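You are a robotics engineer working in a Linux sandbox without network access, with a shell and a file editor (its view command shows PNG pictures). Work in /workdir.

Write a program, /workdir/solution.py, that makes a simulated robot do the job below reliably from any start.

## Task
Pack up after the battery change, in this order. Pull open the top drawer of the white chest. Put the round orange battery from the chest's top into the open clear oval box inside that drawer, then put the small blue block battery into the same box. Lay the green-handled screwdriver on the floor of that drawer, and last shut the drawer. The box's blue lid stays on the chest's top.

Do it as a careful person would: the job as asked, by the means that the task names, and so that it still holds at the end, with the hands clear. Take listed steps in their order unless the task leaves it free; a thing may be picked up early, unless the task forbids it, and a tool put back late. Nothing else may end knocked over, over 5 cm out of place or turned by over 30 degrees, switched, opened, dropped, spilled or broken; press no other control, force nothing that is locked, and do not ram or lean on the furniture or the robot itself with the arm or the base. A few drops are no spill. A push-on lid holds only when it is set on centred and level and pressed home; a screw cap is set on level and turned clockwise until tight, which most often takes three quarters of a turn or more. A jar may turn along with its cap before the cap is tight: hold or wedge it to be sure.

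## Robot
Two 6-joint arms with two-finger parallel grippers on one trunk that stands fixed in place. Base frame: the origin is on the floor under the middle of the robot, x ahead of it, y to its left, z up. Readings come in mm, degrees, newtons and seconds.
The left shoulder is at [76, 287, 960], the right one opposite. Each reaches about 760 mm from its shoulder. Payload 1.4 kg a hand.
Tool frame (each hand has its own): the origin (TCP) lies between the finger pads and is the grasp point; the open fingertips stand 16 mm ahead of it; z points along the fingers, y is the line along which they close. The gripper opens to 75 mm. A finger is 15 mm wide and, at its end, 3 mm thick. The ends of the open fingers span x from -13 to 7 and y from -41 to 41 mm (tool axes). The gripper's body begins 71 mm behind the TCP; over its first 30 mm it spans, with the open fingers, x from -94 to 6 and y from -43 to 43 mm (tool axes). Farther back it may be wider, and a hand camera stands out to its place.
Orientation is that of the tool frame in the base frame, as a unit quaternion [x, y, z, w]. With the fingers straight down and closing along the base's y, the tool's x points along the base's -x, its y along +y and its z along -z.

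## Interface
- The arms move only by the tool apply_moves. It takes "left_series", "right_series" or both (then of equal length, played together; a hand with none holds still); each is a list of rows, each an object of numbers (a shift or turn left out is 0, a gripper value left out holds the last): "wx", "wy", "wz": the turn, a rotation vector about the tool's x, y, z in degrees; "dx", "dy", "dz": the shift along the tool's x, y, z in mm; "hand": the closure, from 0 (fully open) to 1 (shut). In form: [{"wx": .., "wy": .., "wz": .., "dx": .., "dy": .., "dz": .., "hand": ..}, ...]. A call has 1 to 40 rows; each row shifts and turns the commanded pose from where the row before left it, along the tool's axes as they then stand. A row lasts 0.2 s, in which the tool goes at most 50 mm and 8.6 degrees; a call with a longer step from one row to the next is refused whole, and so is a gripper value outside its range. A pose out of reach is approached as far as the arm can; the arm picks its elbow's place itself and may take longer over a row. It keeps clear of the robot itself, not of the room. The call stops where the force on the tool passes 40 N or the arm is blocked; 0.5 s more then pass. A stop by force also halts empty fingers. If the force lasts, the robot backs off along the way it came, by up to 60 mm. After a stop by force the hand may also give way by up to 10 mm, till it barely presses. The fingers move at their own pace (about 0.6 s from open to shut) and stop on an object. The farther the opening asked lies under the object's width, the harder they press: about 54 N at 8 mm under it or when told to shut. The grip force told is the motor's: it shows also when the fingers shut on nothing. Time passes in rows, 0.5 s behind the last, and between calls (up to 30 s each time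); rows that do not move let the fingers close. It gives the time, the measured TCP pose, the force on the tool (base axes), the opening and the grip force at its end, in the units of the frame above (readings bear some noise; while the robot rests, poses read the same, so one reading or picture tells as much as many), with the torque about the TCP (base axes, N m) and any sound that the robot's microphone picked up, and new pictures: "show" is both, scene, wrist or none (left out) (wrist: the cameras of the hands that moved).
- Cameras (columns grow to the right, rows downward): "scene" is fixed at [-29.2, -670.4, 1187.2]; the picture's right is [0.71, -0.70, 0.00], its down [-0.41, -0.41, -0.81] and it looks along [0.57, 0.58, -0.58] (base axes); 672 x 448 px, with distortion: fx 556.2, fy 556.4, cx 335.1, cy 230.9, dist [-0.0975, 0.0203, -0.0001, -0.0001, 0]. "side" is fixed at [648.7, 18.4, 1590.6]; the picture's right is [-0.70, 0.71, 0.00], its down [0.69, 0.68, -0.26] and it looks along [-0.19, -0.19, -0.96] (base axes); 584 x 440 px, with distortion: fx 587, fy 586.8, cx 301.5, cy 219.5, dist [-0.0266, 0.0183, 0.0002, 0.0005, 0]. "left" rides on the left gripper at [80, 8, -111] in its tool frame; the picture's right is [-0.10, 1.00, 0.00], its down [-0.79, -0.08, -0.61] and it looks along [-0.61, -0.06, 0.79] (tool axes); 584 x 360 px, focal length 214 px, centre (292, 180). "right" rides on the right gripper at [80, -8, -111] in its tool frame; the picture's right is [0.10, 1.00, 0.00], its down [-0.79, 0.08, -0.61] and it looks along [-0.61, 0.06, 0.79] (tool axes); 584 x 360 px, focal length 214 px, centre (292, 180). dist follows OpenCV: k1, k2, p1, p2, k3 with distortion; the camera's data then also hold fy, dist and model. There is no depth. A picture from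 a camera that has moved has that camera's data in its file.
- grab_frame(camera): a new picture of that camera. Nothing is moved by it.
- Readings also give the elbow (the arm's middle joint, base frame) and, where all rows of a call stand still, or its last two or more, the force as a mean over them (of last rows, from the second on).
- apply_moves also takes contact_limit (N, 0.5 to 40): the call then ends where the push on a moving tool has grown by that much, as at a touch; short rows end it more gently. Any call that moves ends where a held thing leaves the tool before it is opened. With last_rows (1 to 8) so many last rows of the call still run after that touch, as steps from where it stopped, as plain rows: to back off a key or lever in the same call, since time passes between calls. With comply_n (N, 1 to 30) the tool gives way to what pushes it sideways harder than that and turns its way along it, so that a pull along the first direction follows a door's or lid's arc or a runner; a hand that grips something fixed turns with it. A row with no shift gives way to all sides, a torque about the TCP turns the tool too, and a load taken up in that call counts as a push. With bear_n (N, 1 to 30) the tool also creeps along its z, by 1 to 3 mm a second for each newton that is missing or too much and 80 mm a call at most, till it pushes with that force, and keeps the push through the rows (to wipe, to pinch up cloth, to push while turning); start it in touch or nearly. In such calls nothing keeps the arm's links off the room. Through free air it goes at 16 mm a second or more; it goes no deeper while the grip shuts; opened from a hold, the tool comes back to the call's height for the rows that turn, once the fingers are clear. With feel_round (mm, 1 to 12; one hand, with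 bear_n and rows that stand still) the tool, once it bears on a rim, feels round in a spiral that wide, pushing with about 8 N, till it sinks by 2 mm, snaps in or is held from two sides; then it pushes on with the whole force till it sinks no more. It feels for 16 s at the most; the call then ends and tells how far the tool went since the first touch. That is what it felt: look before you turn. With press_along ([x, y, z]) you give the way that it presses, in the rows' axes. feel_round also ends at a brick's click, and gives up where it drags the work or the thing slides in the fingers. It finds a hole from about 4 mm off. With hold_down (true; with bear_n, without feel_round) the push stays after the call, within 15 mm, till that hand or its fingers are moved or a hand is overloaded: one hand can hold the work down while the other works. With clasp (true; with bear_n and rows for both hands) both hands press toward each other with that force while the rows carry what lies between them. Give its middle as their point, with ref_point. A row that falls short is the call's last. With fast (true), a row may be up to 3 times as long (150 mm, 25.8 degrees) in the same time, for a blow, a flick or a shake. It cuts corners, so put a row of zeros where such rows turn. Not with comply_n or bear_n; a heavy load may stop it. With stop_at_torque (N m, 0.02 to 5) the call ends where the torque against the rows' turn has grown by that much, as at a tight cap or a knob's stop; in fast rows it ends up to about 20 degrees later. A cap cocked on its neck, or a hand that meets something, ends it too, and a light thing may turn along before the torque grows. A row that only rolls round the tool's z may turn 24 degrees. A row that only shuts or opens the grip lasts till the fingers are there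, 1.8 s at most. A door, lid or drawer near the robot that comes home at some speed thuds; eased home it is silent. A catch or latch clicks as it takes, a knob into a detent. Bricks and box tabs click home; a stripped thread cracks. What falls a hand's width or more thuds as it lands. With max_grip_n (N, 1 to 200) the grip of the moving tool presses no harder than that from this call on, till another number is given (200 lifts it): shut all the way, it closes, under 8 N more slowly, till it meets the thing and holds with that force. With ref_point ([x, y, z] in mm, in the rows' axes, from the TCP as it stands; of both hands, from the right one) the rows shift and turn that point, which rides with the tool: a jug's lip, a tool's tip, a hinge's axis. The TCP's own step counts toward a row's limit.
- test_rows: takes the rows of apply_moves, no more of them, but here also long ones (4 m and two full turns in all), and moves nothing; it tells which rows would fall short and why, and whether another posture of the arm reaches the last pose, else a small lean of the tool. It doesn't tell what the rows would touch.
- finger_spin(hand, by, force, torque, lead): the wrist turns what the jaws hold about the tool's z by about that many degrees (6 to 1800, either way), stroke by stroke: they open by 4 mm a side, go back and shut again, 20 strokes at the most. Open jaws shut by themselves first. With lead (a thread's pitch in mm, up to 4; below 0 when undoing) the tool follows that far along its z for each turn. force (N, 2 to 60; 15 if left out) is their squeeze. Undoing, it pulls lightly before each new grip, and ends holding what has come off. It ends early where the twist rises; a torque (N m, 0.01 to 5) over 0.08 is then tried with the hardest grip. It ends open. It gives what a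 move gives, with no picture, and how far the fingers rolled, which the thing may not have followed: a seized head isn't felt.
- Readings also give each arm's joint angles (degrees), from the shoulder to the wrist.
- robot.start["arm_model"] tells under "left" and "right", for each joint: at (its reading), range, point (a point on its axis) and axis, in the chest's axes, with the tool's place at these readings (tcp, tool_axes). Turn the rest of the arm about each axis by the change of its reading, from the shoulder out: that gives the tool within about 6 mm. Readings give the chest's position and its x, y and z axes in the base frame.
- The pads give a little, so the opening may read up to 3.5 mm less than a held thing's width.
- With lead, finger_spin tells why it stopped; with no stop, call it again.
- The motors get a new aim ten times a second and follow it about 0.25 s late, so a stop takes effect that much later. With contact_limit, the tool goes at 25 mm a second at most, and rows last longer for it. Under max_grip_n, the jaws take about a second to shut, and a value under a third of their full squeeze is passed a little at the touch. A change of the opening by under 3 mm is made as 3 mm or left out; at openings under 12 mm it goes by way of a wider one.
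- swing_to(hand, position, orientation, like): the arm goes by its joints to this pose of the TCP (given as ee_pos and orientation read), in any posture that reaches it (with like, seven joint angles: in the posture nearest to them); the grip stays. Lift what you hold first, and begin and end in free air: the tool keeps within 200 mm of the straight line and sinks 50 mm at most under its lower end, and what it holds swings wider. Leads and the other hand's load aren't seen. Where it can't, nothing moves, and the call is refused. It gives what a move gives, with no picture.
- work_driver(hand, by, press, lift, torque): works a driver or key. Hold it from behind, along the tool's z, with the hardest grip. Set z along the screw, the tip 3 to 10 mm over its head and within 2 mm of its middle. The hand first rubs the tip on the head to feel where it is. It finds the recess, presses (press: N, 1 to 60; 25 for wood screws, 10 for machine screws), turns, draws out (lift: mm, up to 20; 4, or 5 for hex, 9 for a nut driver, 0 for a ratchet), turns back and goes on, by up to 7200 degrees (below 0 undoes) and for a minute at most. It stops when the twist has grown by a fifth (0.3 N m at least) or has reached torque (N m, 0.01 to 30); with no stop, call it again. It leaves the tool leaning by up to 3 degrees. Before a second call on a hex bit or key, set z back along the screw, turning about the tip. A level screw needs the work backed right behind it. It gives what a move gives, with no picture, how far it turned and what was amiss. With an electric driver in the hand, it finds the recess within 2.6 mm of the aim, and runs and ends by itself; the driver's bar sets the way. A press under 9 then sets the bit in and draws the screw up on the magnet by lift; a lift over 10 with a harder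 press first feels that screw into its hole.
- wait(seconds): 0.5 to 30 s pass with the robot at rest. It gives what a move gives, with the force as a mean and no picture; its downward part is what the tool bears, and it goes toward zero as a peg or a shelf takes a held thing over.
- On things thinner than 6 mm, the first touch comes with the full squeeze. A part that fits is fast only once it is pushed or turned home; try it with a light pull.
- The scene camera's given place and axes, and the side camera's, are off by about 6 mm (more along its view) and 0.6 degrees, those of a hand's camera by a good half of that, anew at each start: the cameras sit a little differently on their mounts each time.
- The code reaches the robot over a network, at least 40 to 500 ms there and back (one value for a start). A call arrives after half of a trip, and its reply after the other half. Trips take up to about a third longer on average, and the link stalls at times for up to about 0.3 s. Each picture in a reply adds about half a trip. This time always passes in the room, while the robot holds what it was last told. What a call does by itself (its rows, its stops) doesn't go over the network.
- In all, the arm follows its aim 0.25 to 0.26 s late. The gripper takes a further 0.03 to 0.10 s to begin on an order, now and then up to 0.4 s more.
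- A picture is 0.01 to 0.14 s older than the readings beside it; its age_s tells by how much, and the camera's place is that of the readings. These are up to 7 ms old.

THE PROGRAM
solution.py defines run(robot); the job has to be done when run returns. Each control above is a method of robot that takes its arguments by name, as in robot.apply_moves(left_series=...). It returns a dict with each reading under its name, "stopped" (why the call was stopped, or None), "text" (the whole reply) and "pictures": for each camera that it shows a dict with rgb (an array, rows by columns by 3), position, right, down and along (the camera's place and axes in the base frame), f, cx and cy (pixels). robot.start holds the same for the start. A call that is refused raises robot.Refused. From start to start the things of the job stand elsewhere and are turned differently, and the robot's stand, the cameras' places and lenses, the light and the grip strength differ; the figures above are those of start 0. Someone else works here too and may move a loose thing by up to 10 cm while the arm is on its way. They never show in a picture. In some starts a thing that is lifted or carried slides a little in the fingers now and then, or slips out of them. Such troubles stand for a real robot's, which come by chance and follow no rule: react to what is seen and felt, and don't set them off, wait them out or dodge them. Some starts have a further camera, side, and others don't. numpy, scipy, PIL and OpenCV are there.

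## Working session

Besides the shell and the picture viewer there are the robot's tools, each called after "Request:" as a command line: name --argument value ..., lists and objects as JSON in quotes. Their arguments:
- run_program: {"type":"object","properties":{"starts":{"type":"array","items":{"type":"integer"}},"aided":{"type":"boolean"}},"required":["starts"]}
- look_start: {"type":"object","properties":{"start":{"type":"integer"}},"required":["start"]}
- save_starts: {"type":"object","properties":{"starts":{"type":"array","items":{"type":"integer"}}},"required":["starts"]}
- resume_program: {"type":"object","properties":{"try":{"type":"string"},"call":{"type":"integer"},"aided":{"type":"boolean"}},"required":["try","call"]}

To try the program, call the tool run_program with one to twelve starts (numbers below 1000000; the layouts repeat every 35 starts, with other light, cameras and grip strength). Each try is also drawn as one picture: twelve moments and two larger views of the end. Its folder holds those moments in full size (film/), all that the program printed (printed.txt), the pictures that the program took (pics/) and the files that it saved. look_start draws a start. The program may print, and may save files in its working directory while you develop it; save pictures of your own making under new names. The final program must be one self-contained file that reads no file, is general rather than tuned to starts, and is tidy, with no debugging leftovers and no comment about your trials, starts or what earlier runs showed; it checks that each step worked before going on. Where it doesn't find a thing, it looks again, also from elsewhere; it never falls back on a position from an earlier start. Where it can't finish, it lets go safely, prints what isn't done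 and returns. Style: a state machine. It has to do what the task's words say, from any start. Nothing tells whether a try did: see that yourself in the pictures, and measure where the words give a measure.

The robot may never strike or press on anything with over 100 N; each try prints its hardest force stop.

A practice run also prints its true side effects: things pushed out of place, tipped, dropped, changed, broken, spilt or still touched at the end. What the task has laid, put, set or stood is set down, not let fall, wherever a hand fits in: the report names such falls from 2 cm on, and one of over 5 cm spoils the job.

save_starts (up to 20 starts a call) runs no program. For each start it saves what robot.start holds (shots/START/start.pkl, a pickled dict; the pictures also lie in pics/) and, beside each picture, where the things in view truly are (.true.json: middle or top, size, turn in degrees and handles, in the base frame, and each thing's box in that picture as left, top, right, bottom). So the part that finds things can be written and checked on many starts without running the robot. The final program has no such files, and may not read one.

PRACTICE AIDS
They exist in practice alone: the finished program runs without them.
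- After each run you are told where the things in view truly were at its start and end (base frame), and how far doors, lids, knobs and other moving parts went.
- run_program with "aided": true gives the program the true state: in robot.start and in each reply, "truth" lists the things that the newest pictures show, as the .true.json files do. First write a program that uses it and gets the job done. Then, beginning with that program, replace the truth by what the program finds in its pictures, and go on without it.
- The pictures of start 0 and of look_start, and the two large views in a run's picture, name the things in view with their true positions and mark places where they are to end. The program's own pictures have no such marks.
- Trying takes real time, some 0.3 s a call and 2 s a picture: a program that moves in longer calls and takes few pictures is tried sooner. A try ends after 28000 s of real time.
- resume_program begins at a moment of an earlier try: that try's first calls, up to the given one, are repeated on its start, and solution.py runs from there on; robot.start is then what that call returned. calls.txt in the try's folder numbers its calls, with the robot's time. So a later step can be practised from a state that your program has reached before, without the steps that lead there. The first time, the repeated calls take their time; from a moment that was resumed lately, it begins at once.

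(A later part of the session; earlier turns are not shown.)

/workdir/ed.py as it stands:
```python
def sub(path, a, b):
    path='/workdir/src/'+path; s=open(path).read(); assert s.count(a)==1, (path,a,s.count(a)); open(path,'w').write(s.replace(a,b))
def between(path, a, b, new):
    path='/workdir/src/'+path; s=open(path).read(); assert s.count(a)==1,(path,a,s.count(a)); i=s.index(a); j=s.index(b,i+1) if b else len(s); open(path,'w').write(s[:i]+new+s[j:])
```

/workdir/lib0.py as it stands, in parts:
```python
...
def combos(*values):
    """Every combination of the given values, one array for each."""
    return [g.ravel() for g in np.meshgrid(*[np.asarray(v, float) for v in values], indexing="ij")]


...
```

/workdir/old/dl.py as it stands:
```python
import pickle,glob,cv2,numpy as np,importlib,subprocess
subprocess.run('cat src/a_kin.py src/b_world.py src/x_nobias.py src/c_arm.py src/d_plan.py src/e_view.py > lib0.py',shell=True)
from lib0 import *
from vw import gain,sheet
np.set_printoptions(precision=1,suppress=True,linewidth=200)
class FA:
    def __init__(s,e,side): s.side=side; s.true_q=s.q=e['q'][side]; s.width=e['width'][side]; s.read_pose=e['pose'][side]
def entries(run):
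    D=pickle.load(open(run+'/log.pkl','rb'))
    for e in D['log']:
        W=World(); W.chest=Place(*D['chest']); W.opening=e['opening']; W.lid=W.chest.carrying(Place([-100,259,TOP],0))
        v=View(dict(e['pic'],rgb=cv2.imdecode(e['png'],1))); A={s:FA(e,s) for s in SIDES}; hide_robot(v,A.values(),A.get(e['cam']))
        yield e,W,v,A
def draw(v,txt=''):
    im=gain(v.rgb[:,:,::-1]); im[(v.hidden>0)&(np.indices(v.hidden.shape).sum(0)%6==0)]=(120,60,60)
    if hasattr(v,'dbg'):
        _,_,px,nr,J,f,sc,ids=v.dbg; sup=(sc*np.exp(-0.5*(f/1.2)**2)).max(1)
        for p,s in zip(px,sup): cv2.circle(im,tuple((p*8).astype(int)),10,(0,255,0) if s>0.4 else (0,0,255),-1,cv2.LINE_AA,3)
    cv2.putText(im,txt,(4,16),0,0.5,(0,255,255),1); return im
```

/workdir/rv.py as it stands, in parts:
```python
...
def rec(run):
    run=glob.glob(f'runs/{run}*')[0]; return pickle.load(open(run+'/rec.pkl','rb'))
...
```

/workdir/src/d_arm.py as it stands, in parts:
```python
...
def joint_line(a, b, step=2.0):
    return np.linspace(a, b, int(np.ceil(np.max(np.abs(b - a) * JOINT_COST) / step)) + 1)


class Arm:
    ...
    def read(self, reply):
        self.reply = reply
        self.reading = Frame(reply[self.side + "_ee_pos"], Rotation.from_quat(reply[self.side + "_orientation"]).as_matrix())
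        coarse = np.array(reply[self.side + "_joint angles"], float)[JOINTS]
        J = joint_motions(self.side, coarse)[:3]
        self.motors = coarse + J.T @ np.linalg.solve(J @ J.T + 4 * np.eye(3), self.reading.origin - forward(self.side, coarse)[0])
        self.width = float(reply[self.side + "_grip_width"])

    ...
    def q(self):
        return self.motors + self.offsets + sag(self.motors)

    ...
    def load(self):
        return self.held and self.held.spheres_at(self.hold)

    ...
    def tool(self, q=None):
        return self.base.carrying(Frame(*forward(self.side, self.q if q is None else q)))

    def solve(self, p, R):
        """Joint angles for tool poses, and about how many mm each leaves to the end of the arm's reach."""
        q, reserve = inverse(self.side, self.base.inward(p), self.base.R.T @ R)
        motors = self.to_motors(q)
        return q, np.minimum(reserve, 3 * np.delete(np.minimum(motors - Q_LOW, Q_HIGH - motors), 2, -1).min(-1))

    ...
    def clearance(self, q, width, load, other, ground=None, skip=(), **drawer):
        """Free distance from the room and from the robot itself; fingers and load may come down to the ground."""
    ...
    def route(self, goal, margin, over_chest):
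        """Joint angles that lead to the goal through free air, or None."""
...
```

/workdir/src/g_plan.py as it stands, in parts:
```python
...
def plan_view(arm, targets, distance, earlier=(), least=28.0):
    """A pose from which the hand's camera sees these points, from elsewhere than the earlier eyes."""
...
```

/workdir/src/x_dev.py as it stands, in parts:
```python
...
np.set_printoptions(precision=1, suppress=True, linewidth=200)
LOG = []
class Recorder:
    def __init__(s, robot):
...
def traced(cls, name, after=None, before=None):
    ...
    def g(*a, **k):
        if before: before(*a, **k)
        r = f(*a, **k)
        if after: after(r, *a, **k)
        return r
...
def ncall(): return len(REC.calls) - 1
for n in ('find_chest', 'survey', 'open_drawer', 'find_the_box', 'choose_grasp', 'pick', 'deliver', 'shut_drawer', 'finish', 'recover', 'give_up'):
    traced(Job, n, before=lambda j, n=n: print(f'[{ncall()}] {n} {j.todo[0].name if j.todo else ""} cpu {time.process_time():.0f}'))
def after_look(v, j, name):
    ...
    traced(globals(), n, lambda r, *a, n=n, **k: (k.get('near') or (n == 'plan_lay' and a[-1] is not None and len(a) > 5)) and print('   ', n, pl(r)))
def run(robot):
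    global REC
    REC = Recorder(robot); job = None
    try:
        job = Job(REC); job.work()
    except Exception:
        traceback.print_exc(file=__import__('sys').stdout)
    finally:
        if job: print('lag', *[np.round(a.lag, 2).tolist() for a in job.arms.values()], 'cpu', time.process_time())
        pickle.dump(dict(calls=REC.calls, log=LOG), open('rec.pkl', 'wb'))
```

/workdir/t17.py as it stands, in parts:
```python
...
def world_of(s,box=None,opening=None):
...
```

```bash
cd /workdir && export OMP_NUM_THREADS=1 OPENBLAS_NUM_THREADS=1; python - <<'E'
from ed import *
f='x_dev.py'
sub(f,"LOG = []\n",'''LOG = []; SNAPS = []
import builtins, io, types
TRACE = open('trace.txt', 'w')
def print(*a, **k):
    k.pop('file', None); builtins.print(*a, file=TRACE, **k); TRACE.flush()
    if not str(a[0]).startswith((' ', '[', 'lag', 'Both')): builtins.print(str(ncall()), *a)
class Snap(pickle.Pickler):
    def persistent_id(s, o):
        if isinstance(o, type) and globals().get(o.__name__) is o and o.__name__ in ('Job', 'Arm', 'World', 'Eyes', 'Thing', 'Screwdriver', 'Frame', 'View'): return o.__name__
        if isinstance(o, Recorder) or isinstance(o, View) or (isinstance(o, (types.FunctionType, types.MethodType)) and (getattr(o, '__module__', '') == __name__ or '<' in o.__qualname__)): return 'none'
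def snap(job, tag):
    b = io.BytesIO(); replies = {a: a.reply for a in job.arms.values()}
    for a in replies: a.reply = {'stopped': None}
    try: Snap(b).dump(job)
    except Exception as e: print('  snap failed', e)
    for a, r in replies.items(): a.reply = r
    SNAPS.append((ncall(), tag, b.getvalue()))
''')
sub(f,"before=lambda j, n=n: print(","before=lambda j, n=n: snap(j, n) or print(")
sub(f,"traceback.print_exc(file=__import__('sys').stdout)","print('CRASH', traceback.format_exc())")
sub(f,"log=LOG)","log=LOG, snaps=SNAPS)")
sub(f,"def run(robot):","traced(Arm, 'route', lambda r, a, goal, *x: setattr(a, 'last_goal', goal) or (r is None and print('   no route', a.side, a.q, goal, x)))\ndef run(robot):")
E
cat >> rv.py <<'E'
import io
class Unsnap(pickle.Unpickler):
    def persistent_load(s,n): return None if n=='none' else globals()[n]
def snap(run,tag,n=0,call=None):
    S=[x for x in rec(run)['snaps'] if x[1]==tag and (call is None or x[0]==call)]; return Unsnap(io.BytesIO(S[n][2])).load()
E
python rv.py 2 014_start2:81,87,89,101; grep -h "trim" runs/014_start{0,9}/printed.txt | awk '{printf "%s ", $0; if (NR%3==0) print ""}' | sed 's/at \[[^]]*\]//g; s/trim//g'; grep -h "box \[" runs/014_*/printed.txt
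```

```text
    19 [ 1.1  0.1 -0.3]      21 [-1.   0.2  1.1]      36 [ 0.8 -0.6  0.7]  
    39 [ 0.8 -1.2 -0.7]      68 [-0.4 -1.1  0.5]      73 [-2.9  1.1  1.9]  
    82 [-0.  -0.1 -1. ]      83 [ 0.7 -0.3  0.2]      88 [-3.8  2.5  2.8]  
    101 [ 0.6  0.3 -0.5]      106 [-0.8  0.4  0.8]      117 [ 0.1 -0.2  0. ]  
    119 [ 0.4 -0.2 -0.6]      120 [ 0.6 -0.1  0.2]      135 [ 1.3 -1.5 -2.6]  
    140 [-0.4  0.4  1. ]      152 [-3.1 -0.   1.5]      153 [ 0.7 -0.5  0.2]  
    158 [-3.3 -0.5  2.2]      166 [0.9 0.5 0.4]      168 [0.2 1.3 1.1]  
    188 [ 0.3 -0.3 -1.1]      190 [-0.1  0.2  1.4]      18 [-0.4  0.3 -0.2]  
    20 [ 0.  -1.4  0.1]      46 [-0.4 -0.  -0.8]      47 [ 0.9 -0.   0.2]  
    57 [ 0.3  0.1 -1.2]      59 [-0.1  0.  -1.1]      60 [-0.3  0.9  0. ]  
    77 [0.4 0.2 0. ]      78 [ 0.2 -0.5 -0. ]      90 [-1.4  0.5  0.6]  
    92 [-0.4 -0.1 -0.8]      97 [-2.4 -0.3  1.7]      114 [-0.7  0.3  0.8]  
    115 [0.6 0.  0.5]      125 [-0.9 -0.4 -0.2]      128 [-0.9 -0.9  0. ]  
    132 [0.8 0.1 0.1]      142 [ 0.8  0.1 -0.4]      144 [-0.2  0.6  0.6]  
   box [ -9.5 -32.  425. ] 143.7 score 80 rival 38
   box [  11.8 -185.1  425. ] 173.0 score 139 rival 57
   box [-129.6  -15.2  425. ] 90.5 score 50 rival 28
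```

View /workdir/v/m.png

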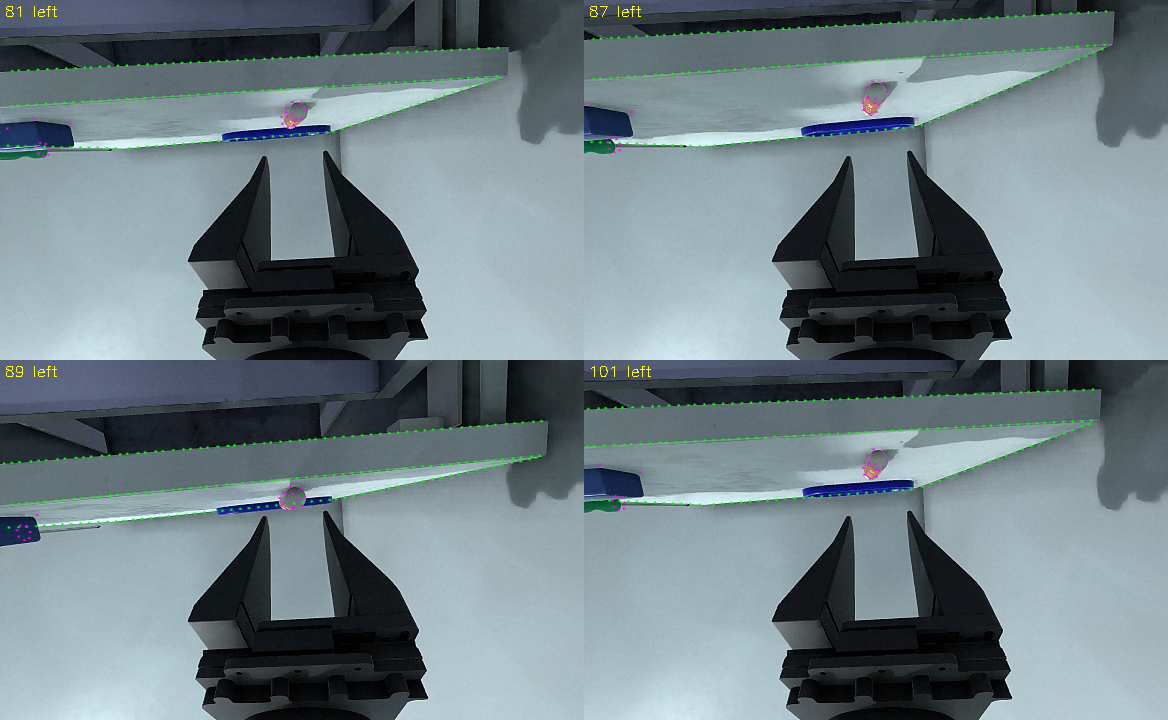

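```bash
cd /workdir && export OMP_NUM_THREADS=1 OPENBLAS_NUM_THREADS=1; python aims.py runs/014_start0 83 90; python aims.py runs/014_start0 153 160; cat > t18.py <<'E'
from t17 import *
from rv import rec
for s in (6,7,12):
    D=rec(f'014_start{s}'); W,A,E=world_of(s); W.opening=291.5
    r=[c[2] for c in D['calls'] if c[0]=='apply_moves']
    ks=[k for k,c in enumerate(D['calls']) if c[0]=='apply_moves']
    for a in A.values(): a.read(r[-2] if s!=7 else r[-2]); a.rest=a.q
    a=A['left']; print(s,ks[-4:],a.q,a.tool().origin,a.clearance(a.q[None],30,None,A['right'].q))
    T=np.stack(combos((-130,0,130),np.linspace(86-291,0,3),[493]),-1); p=plan_view(a,T,260,(),45); g=a.solve(p.p,p.R)[0]; print(p.p,g,a.clearance(g[None],30,None,A['right'].q))
    L=joint_line(a.q,g,4); print(*a.clearance(L,30,None,A['right'].q),sep='\n')
    for m in (42,21,10): t=time.time(); x=a.route(g,m,False); print(m,None if x is None else len(x),time.time()-t)
E
python t18.py
```

```text
83 appl r  5 c  180.5 daim [  0.22   9.20  -9.05  -0.45   0.20   0.10] dq [  0.20   9.00  -8.30  -1.20   0.20  -0.20] lead [ -0.18   1.01  -1.16   0.51  -0.14  -0.18]
84 appl r  5 c  182.6 daim [ -0.13   7.53  -9.54   2.91  -0.35   0.52] dq [ -0.10   7.50  -9.30   2.40  -0.20   0.10] lead [ -0.21   1.04  -1.39   1.03  -0.28   0.24]
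85 appl r  2    183.6 daim [  0.22   0.01  -0.17  -0.59  -0.00  -0.00] dq [  0.10   0.10  -0.70   0.20   0.00   0.00] lead [ -0.09   0.95  -0.86   0.24  -0.28   0.24]
86 appl r  3    185.0 daim [ -0.21  -1.29   0.61  -0.94  -0.00   0.00] dq [ -0.10   0.00   0.00  -0.50   0.00   0.10] lead [ -0.21  -0.34  -0.25  -0.20  -0.28   0.14]
87 appl r  2    186.1 daim [ -0.00  -0.08   0.50   1.13   0.00   0.00] dq [  0.00   0.00   1.10   0.30  -0.20   0.00] lead [ -0.21  -0.41  -0.85   0.63  -0.08   0.14]
88 appl r  3    187.3 daim [  0.00  -0.16  -1.15  -0.70   0.84  -0.00] dq [  0.00  -0.20  -1.10  -0.10   0.60   0.10] lead [ -0.20  -0.37  -0.90   0.03   0.15   0.04]
89 appl r  1    188.4 daim [  0.00   0.00   0.00   0.00   0.00   0.00] dq [  0.00   0.00   0.00   0.00   0.10   0.10] lead [ -0.20  -0.37  -0.90   0.03   0.05  -0.06]
90 appl r  6    190.2 daim [ -0.12 -16.66  19.04  -0.99  -0.77  -0.33] dq [ -0.10 -16.30  18.20  -1.20  -0.40  -0.30] lead [ -0.22  -0.73  -0.06   0.24  -0.31  -0.10]
153 appl r  7 c  305.4 daim [  1.44  16.48 -16.94   0.62   0.38   1.43] dq [  1.20  16.30 -16.10  -0.30   0.10   1.30] lead [  0.06   0.92  -1.48   1.03   0.26   0.41]
154 appl r  8 c  308.4 daim [  0.88  13.95 -19.10   5.02   0.53   0.96] dq [  0.70  13.50 -19.10   5.40   0.20   1.20] lead [  0.25   1.37  -1.47   0.64   0.59   0.17]
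155 appl r  2    309.5 daim [  0.19   0.38   0.03  -0.73   0.31  -0.00] dq [  0.20   0.20  -0.60   0.10   0.30   0.10] lead [  0.23   1.54  -0.84  -0.19   0.60   0.07]
156 appl r  2    310.5 daim [ -0.00   0.20   0.92  -0.52   0.00  -0.67] dq [  0.00   0.10   0.10  -0.20   0.00   0.00] lead [  0.23   1.65  -0.02  -0.51   0.60  -0.60]
157 appl r  2    311.6 daim [ -0.00   0.14   0.50  -0.33   0.00  -0.44] dq [  0.00   0.00   0.00  -0.10   0.00  -0.20] lead [  0.23   1.78   0.48  -0.74   0.60  -0.84]
158 appl r  2    312.6 daim [ -0.00   0.05   0.49  -0.24   0.00  -0.00] dq [  0.00  -0.10   0.40  -0.40  -0.10   0.00] lead [  0.23   1.93   0.57  -0.57   0.70  -0.84]
159 appl r  1    313.7 daim [  0.00   0.00   0.00   0.00   0.00   0.00] dq [  0.10   0.00   0.80  -0.80   0.00  -0.40] lead [  0.13   1.93  -0.23   0.23   0.70  -0.44]
160 appl r 11    316.6 daim [ -2.37 -31.39  34.67  -2.61  -0.79  -1.92] dq [ -1.90 -28.60  34.40  -2.70  -0.10  -2.20] lead [ -0.34  -0.86   0.04   0.32   0.01  -0.16]
6 [29, 30, 52, 53] [-88.8  74.3 113.  -37.   70.  -62.5] [-172.1 -886.8  558.8] (array([22.3], dtype=float32), array([120.6]))
[ -18.4 -225.7  779.1] [ 31.8  37.7 105.4  15.6 108.6  -8.1] (array([129.4], dtype=float32), array([107.9]))
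[  22.3    3.8  -13.7  -29.9  -44.9  -58.4  -70.4  -80.7  -89.4  -96.3 -101.4 -104.6 -105.8 -105.1 -102.4  -97.8  -91.1  -82.5  -72.   -59.6  -45.3  -29.3  -11.5    7.8   28.7   51.    74.5   95.4
  103.8  112.3  120.8  129.4]
[120.6 124.  126.  126.3 124.9 121.9 119.  117.5 117.6 119.4 122.8 125.7 123.6 121.5 119.3 117.  114.6 112.1 109.6 107.1 104.4 101.7  98.9  96.   93.1  91.1  94.   96.9  99.8 102.5 105.2 107.9]
42 None 5.597549200057983
21 175 1.6195974349975586
10 129 0.4045882225036621
7 [71, 74, 75, 76] [-39.7 -25.4 110.6  78.1  91.7   4.1] [ -38.  -606.8 1036.2] (array([120.3], dtype=float32), array([45.1]))
[  47.8 -194.8  870. ] [ 30.   51.9  55.3  73.5  77.3 -13.1] (array([202.7], dtype=float32), array([107.]))
[120.3 105.1  90.9  77.7  65.9  55.7  47.5  41.3  37.5  36.1  37.3  41.3  48.2  57.9  70.5  86.  104.3 125.2 148.8 174.6 202.7]
[ 45.1  51.3  57.5  63.8  70.1  76.5  82.5  88.5  92.6  96.1  99.6 103.1 106.8 110.5 114.2 118.  110.7 102.1  92.7  98.1 107. ]
42 80 0.05925321578979492
21 79 0.0064699649810791016
10 79 0.006649971008300781
12 [25, 26, 48, 49] [-90.1   0.6  85.2  45.2 100.3  -2.1] [-134.  -885.2 1113.2] (array([58.9], dtype=float32), array([150.9]))
[  28.7 -225.7  867.8] [  7.7  31.2 103.3  60.5  57.5 109.9] (array([93.8], dtype=float32), array([121.2]))
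[ 58.9  35.8  14.4  -5.2 -22.9 -38.4 -51.5 -62.3 -70.4 -75.9 -78.6 -78.5 -76.2 -76.4 -74.1 -69.4 -62.3 -52.8 -41.1 -27.2 -11.3   6.6  26.2  47.4  70.   93.8]
[150.9 150.8 150.6 150.4 150.  149.5 149.  148.3 147.6 146.7 145.8 144.8 143.7 142.5 141.2 139.8 138.3 136.8 135.1 133.4 131.6 129.6 127.7 125.6 123.4 121.2]
42 121 0.8145461082458496
21 121 0.7440075874328613
10 101 0.7233569622039795
```

```bash
cd /workdir && ls && wc -l src/*.py && cat build.sh && cat src/a_kin.py src/b_world.py
```

```text
__pycache__
aims.py
build.sh
cache.py
cam.py
dev.py
dl.py
ed.py
fitb.py
fitb2.py
fitf.py
kin.py
lay.py
lib0.py
lib1.py
mont.py
o0.txt
o1.txt
old
pics
reach.py
reg.pkl
regall.py
runs
rv.py
shots
solution.py
src
start0
summ.py
t1.py
t10.py
t11.py
t12.py
t13.py
t14.py
t15.py
t16.py
t17.py
t18.py
t2.py
t3.py
t4.py
t5.py
t6.py
t7.py
t8.py
t9.py
v
views.pkl
vote.py
vote2.py
vote3.py
vw.py
   238 src/a_kin.py
    97 src/b_world.py
   307 src/c_view.py
   274 src/d_arm.py
   131 src/e_eyes.py
   251 src/f_things.py
   236 src/g_plan.py
   356 src/h_job.py
    78 src/x_dev.py
  1968 total
#!/bin/bash
cd /workdir; if [ "$1" = final ]; then cat src/[a-w]_*.py > solution.py; else cat src/[a-x]_*.py $2 > solution.py; fi; python -m py_compile solution.py && wc -l solution.py
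from collections import Counter
from types import SimpleNamespace

import cv2
import numpy as np
from scipy import ndimage
from scipy.optimize import minimize
from scipy.spatial.distance import cdist
from scipy.spatial.transform import Rotation

# ---------------------------------------------------------------- small geometry

UP = np.array([0.0, 0.0, 1.0])


def turn(axis, degrees):
    """Rotation matrices about a coordinate axis (0, 1, 2) for any array of angles."""
    a = np.radians(np.asarray(degrees, float))
    i, j = (axis + 1) % 3, (axis + 2) % 3
    m = np.zeros(a.shape + (3, 3))
    m[..., axis, axis] = 1
    m[..., i, i] = m[..., j, j] = np.cos(a)
    m[..., j, i] = np.sin(a)
    m[..., i, j] = -np.sin(a)
    return m


def spin(vector):
    """Rotation matrix of a rotation vector in degrees."""
    return Rotation.from_rotvec(vector, degrees=True).as_matrix()


def spin_of(matrix):
    return Rotation.from_matrix(matrix).as_rotvec(degrees=True)


def unit(v):
    v = np.asarray(v, float)
    return v / np.maximum(np.linalg.norm(v, axis=-1, keepdims=True), 1e-9)


def heading(degrees):
    return turn(2, degrees)[..., 0]


def wrap(degrees, period=360.0):
    return (degrees + period / 2) % period - period / 2


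def combos(*values):
    """Every combination of the given values, one array for each."""
    return [g.ravel() for g in np.meshgrid(*[np.asarray(v, float) for v in values], indexing="ij")]


def line(a, b, step):
    a, b = np.asarray(a, float), np.asarray(b, float)
    return np.linspace(a, b, int(np.ceil(np.linalg.norm(b - a) / step)) + 1)


class Frame:
    """A rigid frame: its origin and its axes, given in the frame above it."""

    def __init__(self, origin=(0, 0, 0), R=np.eye(3)):
        self.origin, self.R = np.array(origin, float), np.array(R, float)

    @property
    def yaw(self):
        return float(np.degrees(np.arctan2(self.R[1, 0], self.R[0, 0])))

    def outward(self, points):
        points = np.asarray(points)
        kind = np.result_type(points.dtype, np.float32)
        return points @ self.R.T.astype(kind) + self.origin.astype(kind)

    def inward(self, points):
        points = np.asarray(points)
        kind = np.result_type(points.dtype, np.float32)
        return (points - self.origin.astype(kind)) @ self.R.astype(kind)

    def carrying(self, other):
        return Frame(self.outward(other.origin), self.R @ other.R)

    def inverse(self):
        return Frame(self.inward(np.zeros(3)), self.R.T)

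    def nudged(self, change, pivot):
        """This frame after a shift (mm) and a turn (degrees) about a pivot."""
        R = spin(change[3:6])
        return Frame(pivot + change[:3] + R @ (self.origin - pivot), R @ self.R)


def level(x, y, z, yaw):
    return Frame((x, y, z), turn(2, yaw))


def rigid_motions(points, pivot):
    """How points move for each unit of a shift and a turn about a pivot: (n, 6, 3)."""
    turns = np.radians(np.cross(np.eye(3), (points - pivot)[:, None]))
    return np.concatenate([np.broadcast_to(np.eye(3), turns.shape), turns], 1)


def box_distance(points, low, high):
    low, high = np.asarray(low, np.float32), np.asarray(high, np.float32)
    x, y, z = [np.abs(points[..., k] - (low[k] + high[k]) / 2) - (high[k] - low[k]) / 2 for k in range(3)]
    outside = np.sqrt(np.maximum(x, 0) ** 2 + np.maximum(y, 0) ** 2 + np.maximum(z, 0) ** 2)
    return outside + np.minimum(np.maximum(np.maximum(x, y), z), 0)


def oval_distance(points, length, width):
    """Level distance from the outline of an oval lying along x; below zero inside."""
    return np.hypot(np.maximum(np.abs(points[..., 0]) - (length - width) / 2, 0), points[..., 1]) - width / 2


def oval_points(length, width, heights, n=24):
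    a = np.radians(np.linspace(-90, 90, n))
    half = np.stack([(length - width) / 2 + width / 2 * np.cos(a), width / 2 * np.sin(a)], -1)
    return np.array([(x, y, z) for z in heights for x, y in np.vstack([half, -half])])


# ---------------------------------------------------------------- the arms' kinematics

SIDES = ("left", "right")
JOINTS = [0, 1, 3, 4, 5, 6]                      # the readings that belong to real joints
Q_LOW = np.array([-146.0, -86, 15, -86, 6, -116])
Q_HIGH = np.array([170.0, 117, 172, 86, 174, 116])
UPPER_ARM = 264.0
FOREARM = np.array([-60.0, 0, 245])
WRIST = 74.0
TOOL = np.array([44.0, 0, 166.3])
TIP = 16.0                                       # fingertips ahead of the TCP
FULL_OPEN = 75.0
LINKS = 11                                       # spheres that cover an arm without its hand


def mirror(side):
    return 1.0 if side == "right" else -1.0


def arm_base(side):
    return np.array([60.0, -300 * mirror(side), 960])


def chain(side, q):
    """Points and frames of shoulder, elbow, wrist pitch, wrist yaw and tool."""
    q, s = np.asarray(q, float), mirror(side)
    yaw = turn(2, s * q[..., 0])
    upper = yaw @ turn(1, q[..., 1])
    fore = upper @ turn(1, q[..., 2])
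    wrist = fore @ turn(1, q[..., 3])
    tool = wrist @ turn(0, s * (q[..., 4] - 90)) @ turn(2, s * q[..., 5])
    points = [arm_base(side) + 20 * yaw[..., 0]]
    points.append(points[-1] + UPPER_ARM * upper[..., 2])
    points.append(points[-1] + fore @ FOREARM)
    points.append(points[-1] + WRIST * wrist[..., 2])
    points.append(points[-1] + tool @ TOOL)
    return points, [upper, fore, wrist, tool]


def forward(side, q):
    points, frames = chain(side, q)
    return points[-1], frames[-1]


def inverse(side, p, R):
    """Joint angles for tool poses in the base frame, and the millimetres of reach that each leaves."""
    s, fore = mirror(side), np.linalg.norm(FOREARM)
    w = p - R @ TOOL - arm_base(side)
    yaw = np.degrees(np.arctan2(w[..., 1], w[..., 0]))
    m = turn(2, -yaw) @ R
    pitch = np.arctan2(m[..., 0, 2], m[..., 2, 2]) % (2 * np.pi)
    swing = -np.degrees(np.arcsin(np.clip(m[..., 1, 2], -1, 1)))
    roll = np.degrees(np.arctan2(m[..., 1, 0], m[..., 1, 1]))
    out = np.hypot(w[..., 0], w[..., 1]) - 20 - WRIST * np.sin(pitch)
    up = w[..., 2] - WRIST * np.cos(pitch)
    c = (out ** 2 + up ** 2 - UPPER_ARM ** 2 - fore ** 2) / (2 * UPPER_ARM * fore)
    bend = np.arccos(np.clip(c, -1, 1))
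    shoulder = np.degrees(np.arctan2(out, up) - np.arctan2(fore * np.sin(bend), UPPER_ARM + fore * np.cos(bend)))
    elbow = np.degrees(bend + np.arctan2(-FOREARM[0], FOREARM[2]))
    q = np.stack([s * yaw, shoulder, elbow, np.degrees(pitch) - shoulder - elbow, 90 + s * swing, s * roll], -1)
    return q, UPPER_ARM + fore - np.hypot(out, up)


def sag(q):
    """Degrees by which the links give under their own weight."""
    slopes = np.sin(np.radians(np.cumsum(np.asarray(q)[..., 1:4], -1) - [0, 14, 0]))
    return slopes @ np.array([[0, 0.41, 0, 0, 0, 0], [0, 0.25, 0.31, 0, 0, 0], [0, 0.08, 0.1, 0.66, 0, 0]])


def joint_motions(side, q):
    """The tool's shift and turn for one degree of each joint, as columns."""
    (shoulder, elbow, pitch, yaw, tcp), (upper, _, wrist, tool) = chain(side, q)
    s = mirror(side)
    axes = np.array([s * UP, upper[:, 1], upper[:, 1], upper[:, 1], s * wrist[:, 0], s * tool[:, 2]])
    levers = tcp - np.array([arm_base(side), shoulder, elbow, pitch, yaw, yaw])
    return np.hstack([np.radians(np.cross(axes, levers)), axes]).T


def hand_spheres(width):
    """The hand's outline as spheres (x, y, z, radius) in the tool frame, fingertips first."""
    out = []
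    for z, back, thick in ((15, -7, 3), (8, -12, 4), (0, -19, 5.5), (-8, -27, 7), (-16, -35, 9), (-25, -45, 12),
                           (-34, -58, 16), (-42, -70, 19), (-50, -85, 23), (-58, -95, 26), (-67, -95, 28)):
        for x in line([5], [back], 11)[:, 0]:
            slim = thick * np.interp(x, (back, 5), (0.6 if z > -45 else 0.85, 1))
            for s in (-1, 1):
                out.append((x, s * (width / 2 + slim - 1), z, 1))
                if z > -10 or x == back:
                    out.append((x, s * (width / 2 + 1), z, 1))
    out += [(x, y, z, 8) for x in (-86, -65, -44, -23, -2) for y in (-35, 0, 35) for z in (-79, -90)]
    out += [(-78, 0, -98, 14)] + [(-44, 0, z, 31) for z in (-110, -135)]
    out += [(x, 0, -119, 7) for x in range(0, 80, 15)] + [(87, y, -120, 16) for y in (-8, 8)]
    return np.array(out, np.float32)


def arm_spheres(side, q, width, extra=None):
    """Centres (..., n, 3) and radii of spheres that cover an arm, its hand and what that holds."""
    (shoulder, elbow, pitch, yaw, tcp), (_, fore, wrist, tool) = chain(side, q)
    links = [(shoulder + t * (elbow - shoulder), r) for t, r in ((0.35, 30), (0.55, 30), (0.78, 30), (1, 52))]
    links += [(elbow + fore @ np.array([-60.0, 0, z]), r) for z, r in ((40, 54), (95, 46), (150, 38), (200, 36))]
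    links += [(pitch, 40), (yaw, 36), (yaw - 58 * wrist[..., 0], 38)]
    local = hand_spheres(width) if extra is None else np.vstack([hand_spheres(width), extra])
    hand = tcp[..., None, :] + local[:, :3] @ np.swapaxes(tool, -1, -2)
    centres = np.concatenate([hand, np.stack([c for c, _ in links], -2)], -2)
    return centres.astype(np.float32), np.concatenate([local[:, 3], [r for _, r in links]]).astype(np.float32)


PLATE = ((-92, -442, 788), (172, 442, 842))
COLUMN_RADIUS = 78.0


def body_distance(points):
    """Distance from the robot's plate, column, mast and arm bases."""
    x, y, z = points[..., 0], points[..., 1], points[..., 2]
    column = np.maximum(np.hypot(x, y) - COLUMN_RADIUS, z - 800)
    mast = np.hypot(x + 45, y) - 40
    bases = np.maximum(np.hypot(x - 60, np.abs(y) - 300) - 45, z - 985)
    head = box_distance(points, (-110, -130, 1380), (80, 130, 1700))
    return np.minimum.reduce([box_distance(points, *PLATE), column, mast, bases, head])


# ---------------------------------------------------------------- the chest and its corner
# Once the chest is found, all places are given in its frame: the origin is on the floor under
# the middle of the fronts, x runs to the right along them, y into the chest, z up.

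HALF_WIDTH, DEPTH, TOP = 237.5, 385.0, 603.0
FRONT_LOW, FRONT_HIGH, FRONT_THICK = 402.0, 584.0, 18.0
HANDLE = np.array([1.0, -33, 492])
INNER_HALF, OUTER_HALF, INNER_FRONT, INNER_BACK, WALL_TOP, FLOOR = 184.0, 202.3, 36.0, 362.0, 533.5, 425.0
TRAVEL = 300.0
BOX_LENGTH, BOX_WIDTH, BOX_TOP, BOX_FLOOR = 181.0, 96.0, 523.0, 427.0


def handle_point(offset, opening=0.0):
    """The middle of the bowed bar, so far along it from the handle's centre."""
    offset = np.asarray(offset, float)
    return HANDLE + np.stack([offset, 14 * (offset / 60) ** 2 - opening, 0 * offset], -1)


class World:
    """What is known of the room; all of it comes from the pictures and readings of this run."""

    def __init__(self):
        self.robot = None                        # the robot's base frame
        self.opening = 0.0
        self.doubt = 0.5                         # how far the opening may be off
        self.box = None
        self.things = {}
        self.clutter = np.zeros((0, 3))          # spots of the drawer's floor where something else lies

    def solids(self, opening=None):
        """The chest and its top drawer as boxes."""
        d = self.opening if opening is None else opening
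        boxes = [((-HALF_WIDTH, 0, 0), (HALF_WIDTH, DEPTH, TOP))]
        if d > 1:
            boxes += [((-HALF_WIDTH, -d, FRONT_LOW), (HALF_WIDTH, FRONT_THICK - d, FRONT_HIGH)),
                      ((-OUTER_HALF, -d, FRONT_LOW), (OUTER_HALF, INNER_FRONT - d, WALL_TOP)),
                      ((-OUTER_HALF, -d, FRONT_LOW), (OUTER_HALF, 0, FLOOR)),
                      ((-OUTER_HALF, -d, FRONT_LOW), (-INNER_HALF, 0, WALL_TOP)),
                      ((INNER_HALF, -d, FRONT_LOW), (OUTER_HALF, 0, WALL_TOP))]
        if d > 60:
            boxes[0] = (-HALF_WIDTH, 0, FRONT_HIGH + 1), (HALF_WIDTH, DEPTH, TOP)
            boxes += [((-HALF_WIDTH, 0, 0), (HALF_WIDTH, DEPTH, FLOOR)),
                      ((-HALF_WIDTH, 0, 0), (-INNER_HALF, DEPTH, TOP)),
                      ((INNER_HALF, 0, 0), (HALF_WIDTH, DEPTH, TOP)),
                      ((-HALF_WIDTH, INNER_BACK - d, 0), (HALF_WIDTH, DEPTH, TOP))]
        return boxes

    def move_drawer(self, opening):
        """Takes the drawer to a new opening, with what lies in it."""
        shift = Frame((0, self.opening - opening, 0))
        self.opening, self.doubt = opening, 4.0
        self.box = self.box and shift.carrying(self.box)
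        self.clutter = shift.outward(self.clutter)
        for thing in self.things.values():
            if thing.place is not None and thing.place.origin[2] < FRONT_HIGH:
                thing.place = shift.carrying(thing.place)

    def fixed_distance(self, points, opening=None, handle=True):
        """Distance from the furniture and the walls of its corner."""
        if self.robot is None:
            return points[..., 2] - TOP - 100
        d = self.opening if opening is None else opening
        walls = np.minimum(points[..., 0] + HALF_WIDTH + 8, DEPTH + 8 - points[..., 1])
        near = points[..., 2] < TOP + 70
        result = np.minimum(walls, points[..., 2] - TOP)
        points, gap = points[near], walls[near]
        lower_handles, lock = ((-68, -39, 100), (68, 0, 316)), ((-204, -d, 548), (-180, 62 - d, 574))
        for low, high in self.solids(d) + [lower_handles, lock] + [((-68, -39 - d, 485), (68, -d, 499))] * handle:
            gap = np.minimum(gap, box_distance(points, low, high))
        result[near] = gap
        return result

    def loose_distance(self, points, skip=()):
        """Distance from the box and the other things on and in the chest."""
        near = points[..., 2] < TOP + 70
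        result = points[..., 2] - TOP - 25
        points, gap = points[near], np.full(near.sum(), 99, np.float32)
        if self.box is not None and self.box not in skip:
            wall = np.abs(oval_distance(self.box.inward(points), BOX_LENGTH, BOX_WIDTH) + 1.5) - 1.5
            above = points[..., 2] - BOX_TOP
            gap = np.minimum(gap, np.where(above > 0, np.hypot(np.maximum(wall, 0), above), wall))
        for thing in self.things.values():
            if thing not in skip and thing.place is not None:
                gap = np.minimum(gap, thing.distance(points))
        result[near] = gap
        return result

    def in_box(self, thing):
        spot = self.box.inward(thing.place.origin)
        return oval_distance(spot, BOX_LENGTH, BOX_WIDTH) < -3 and thing.place.origin[2] < BOX_TOP

    def caught(self, points):
        """Which points lie over the chest's top or the open drawer, where what falls is not lost."""
        x, y = np.abs(points[..., 0]), points[..., 1]
        return np.where(y > 0, x < HALF_WIDTH - 8, (x < INNER_HALF - 8) & (y > INNER_FRONT - self.opening))
```

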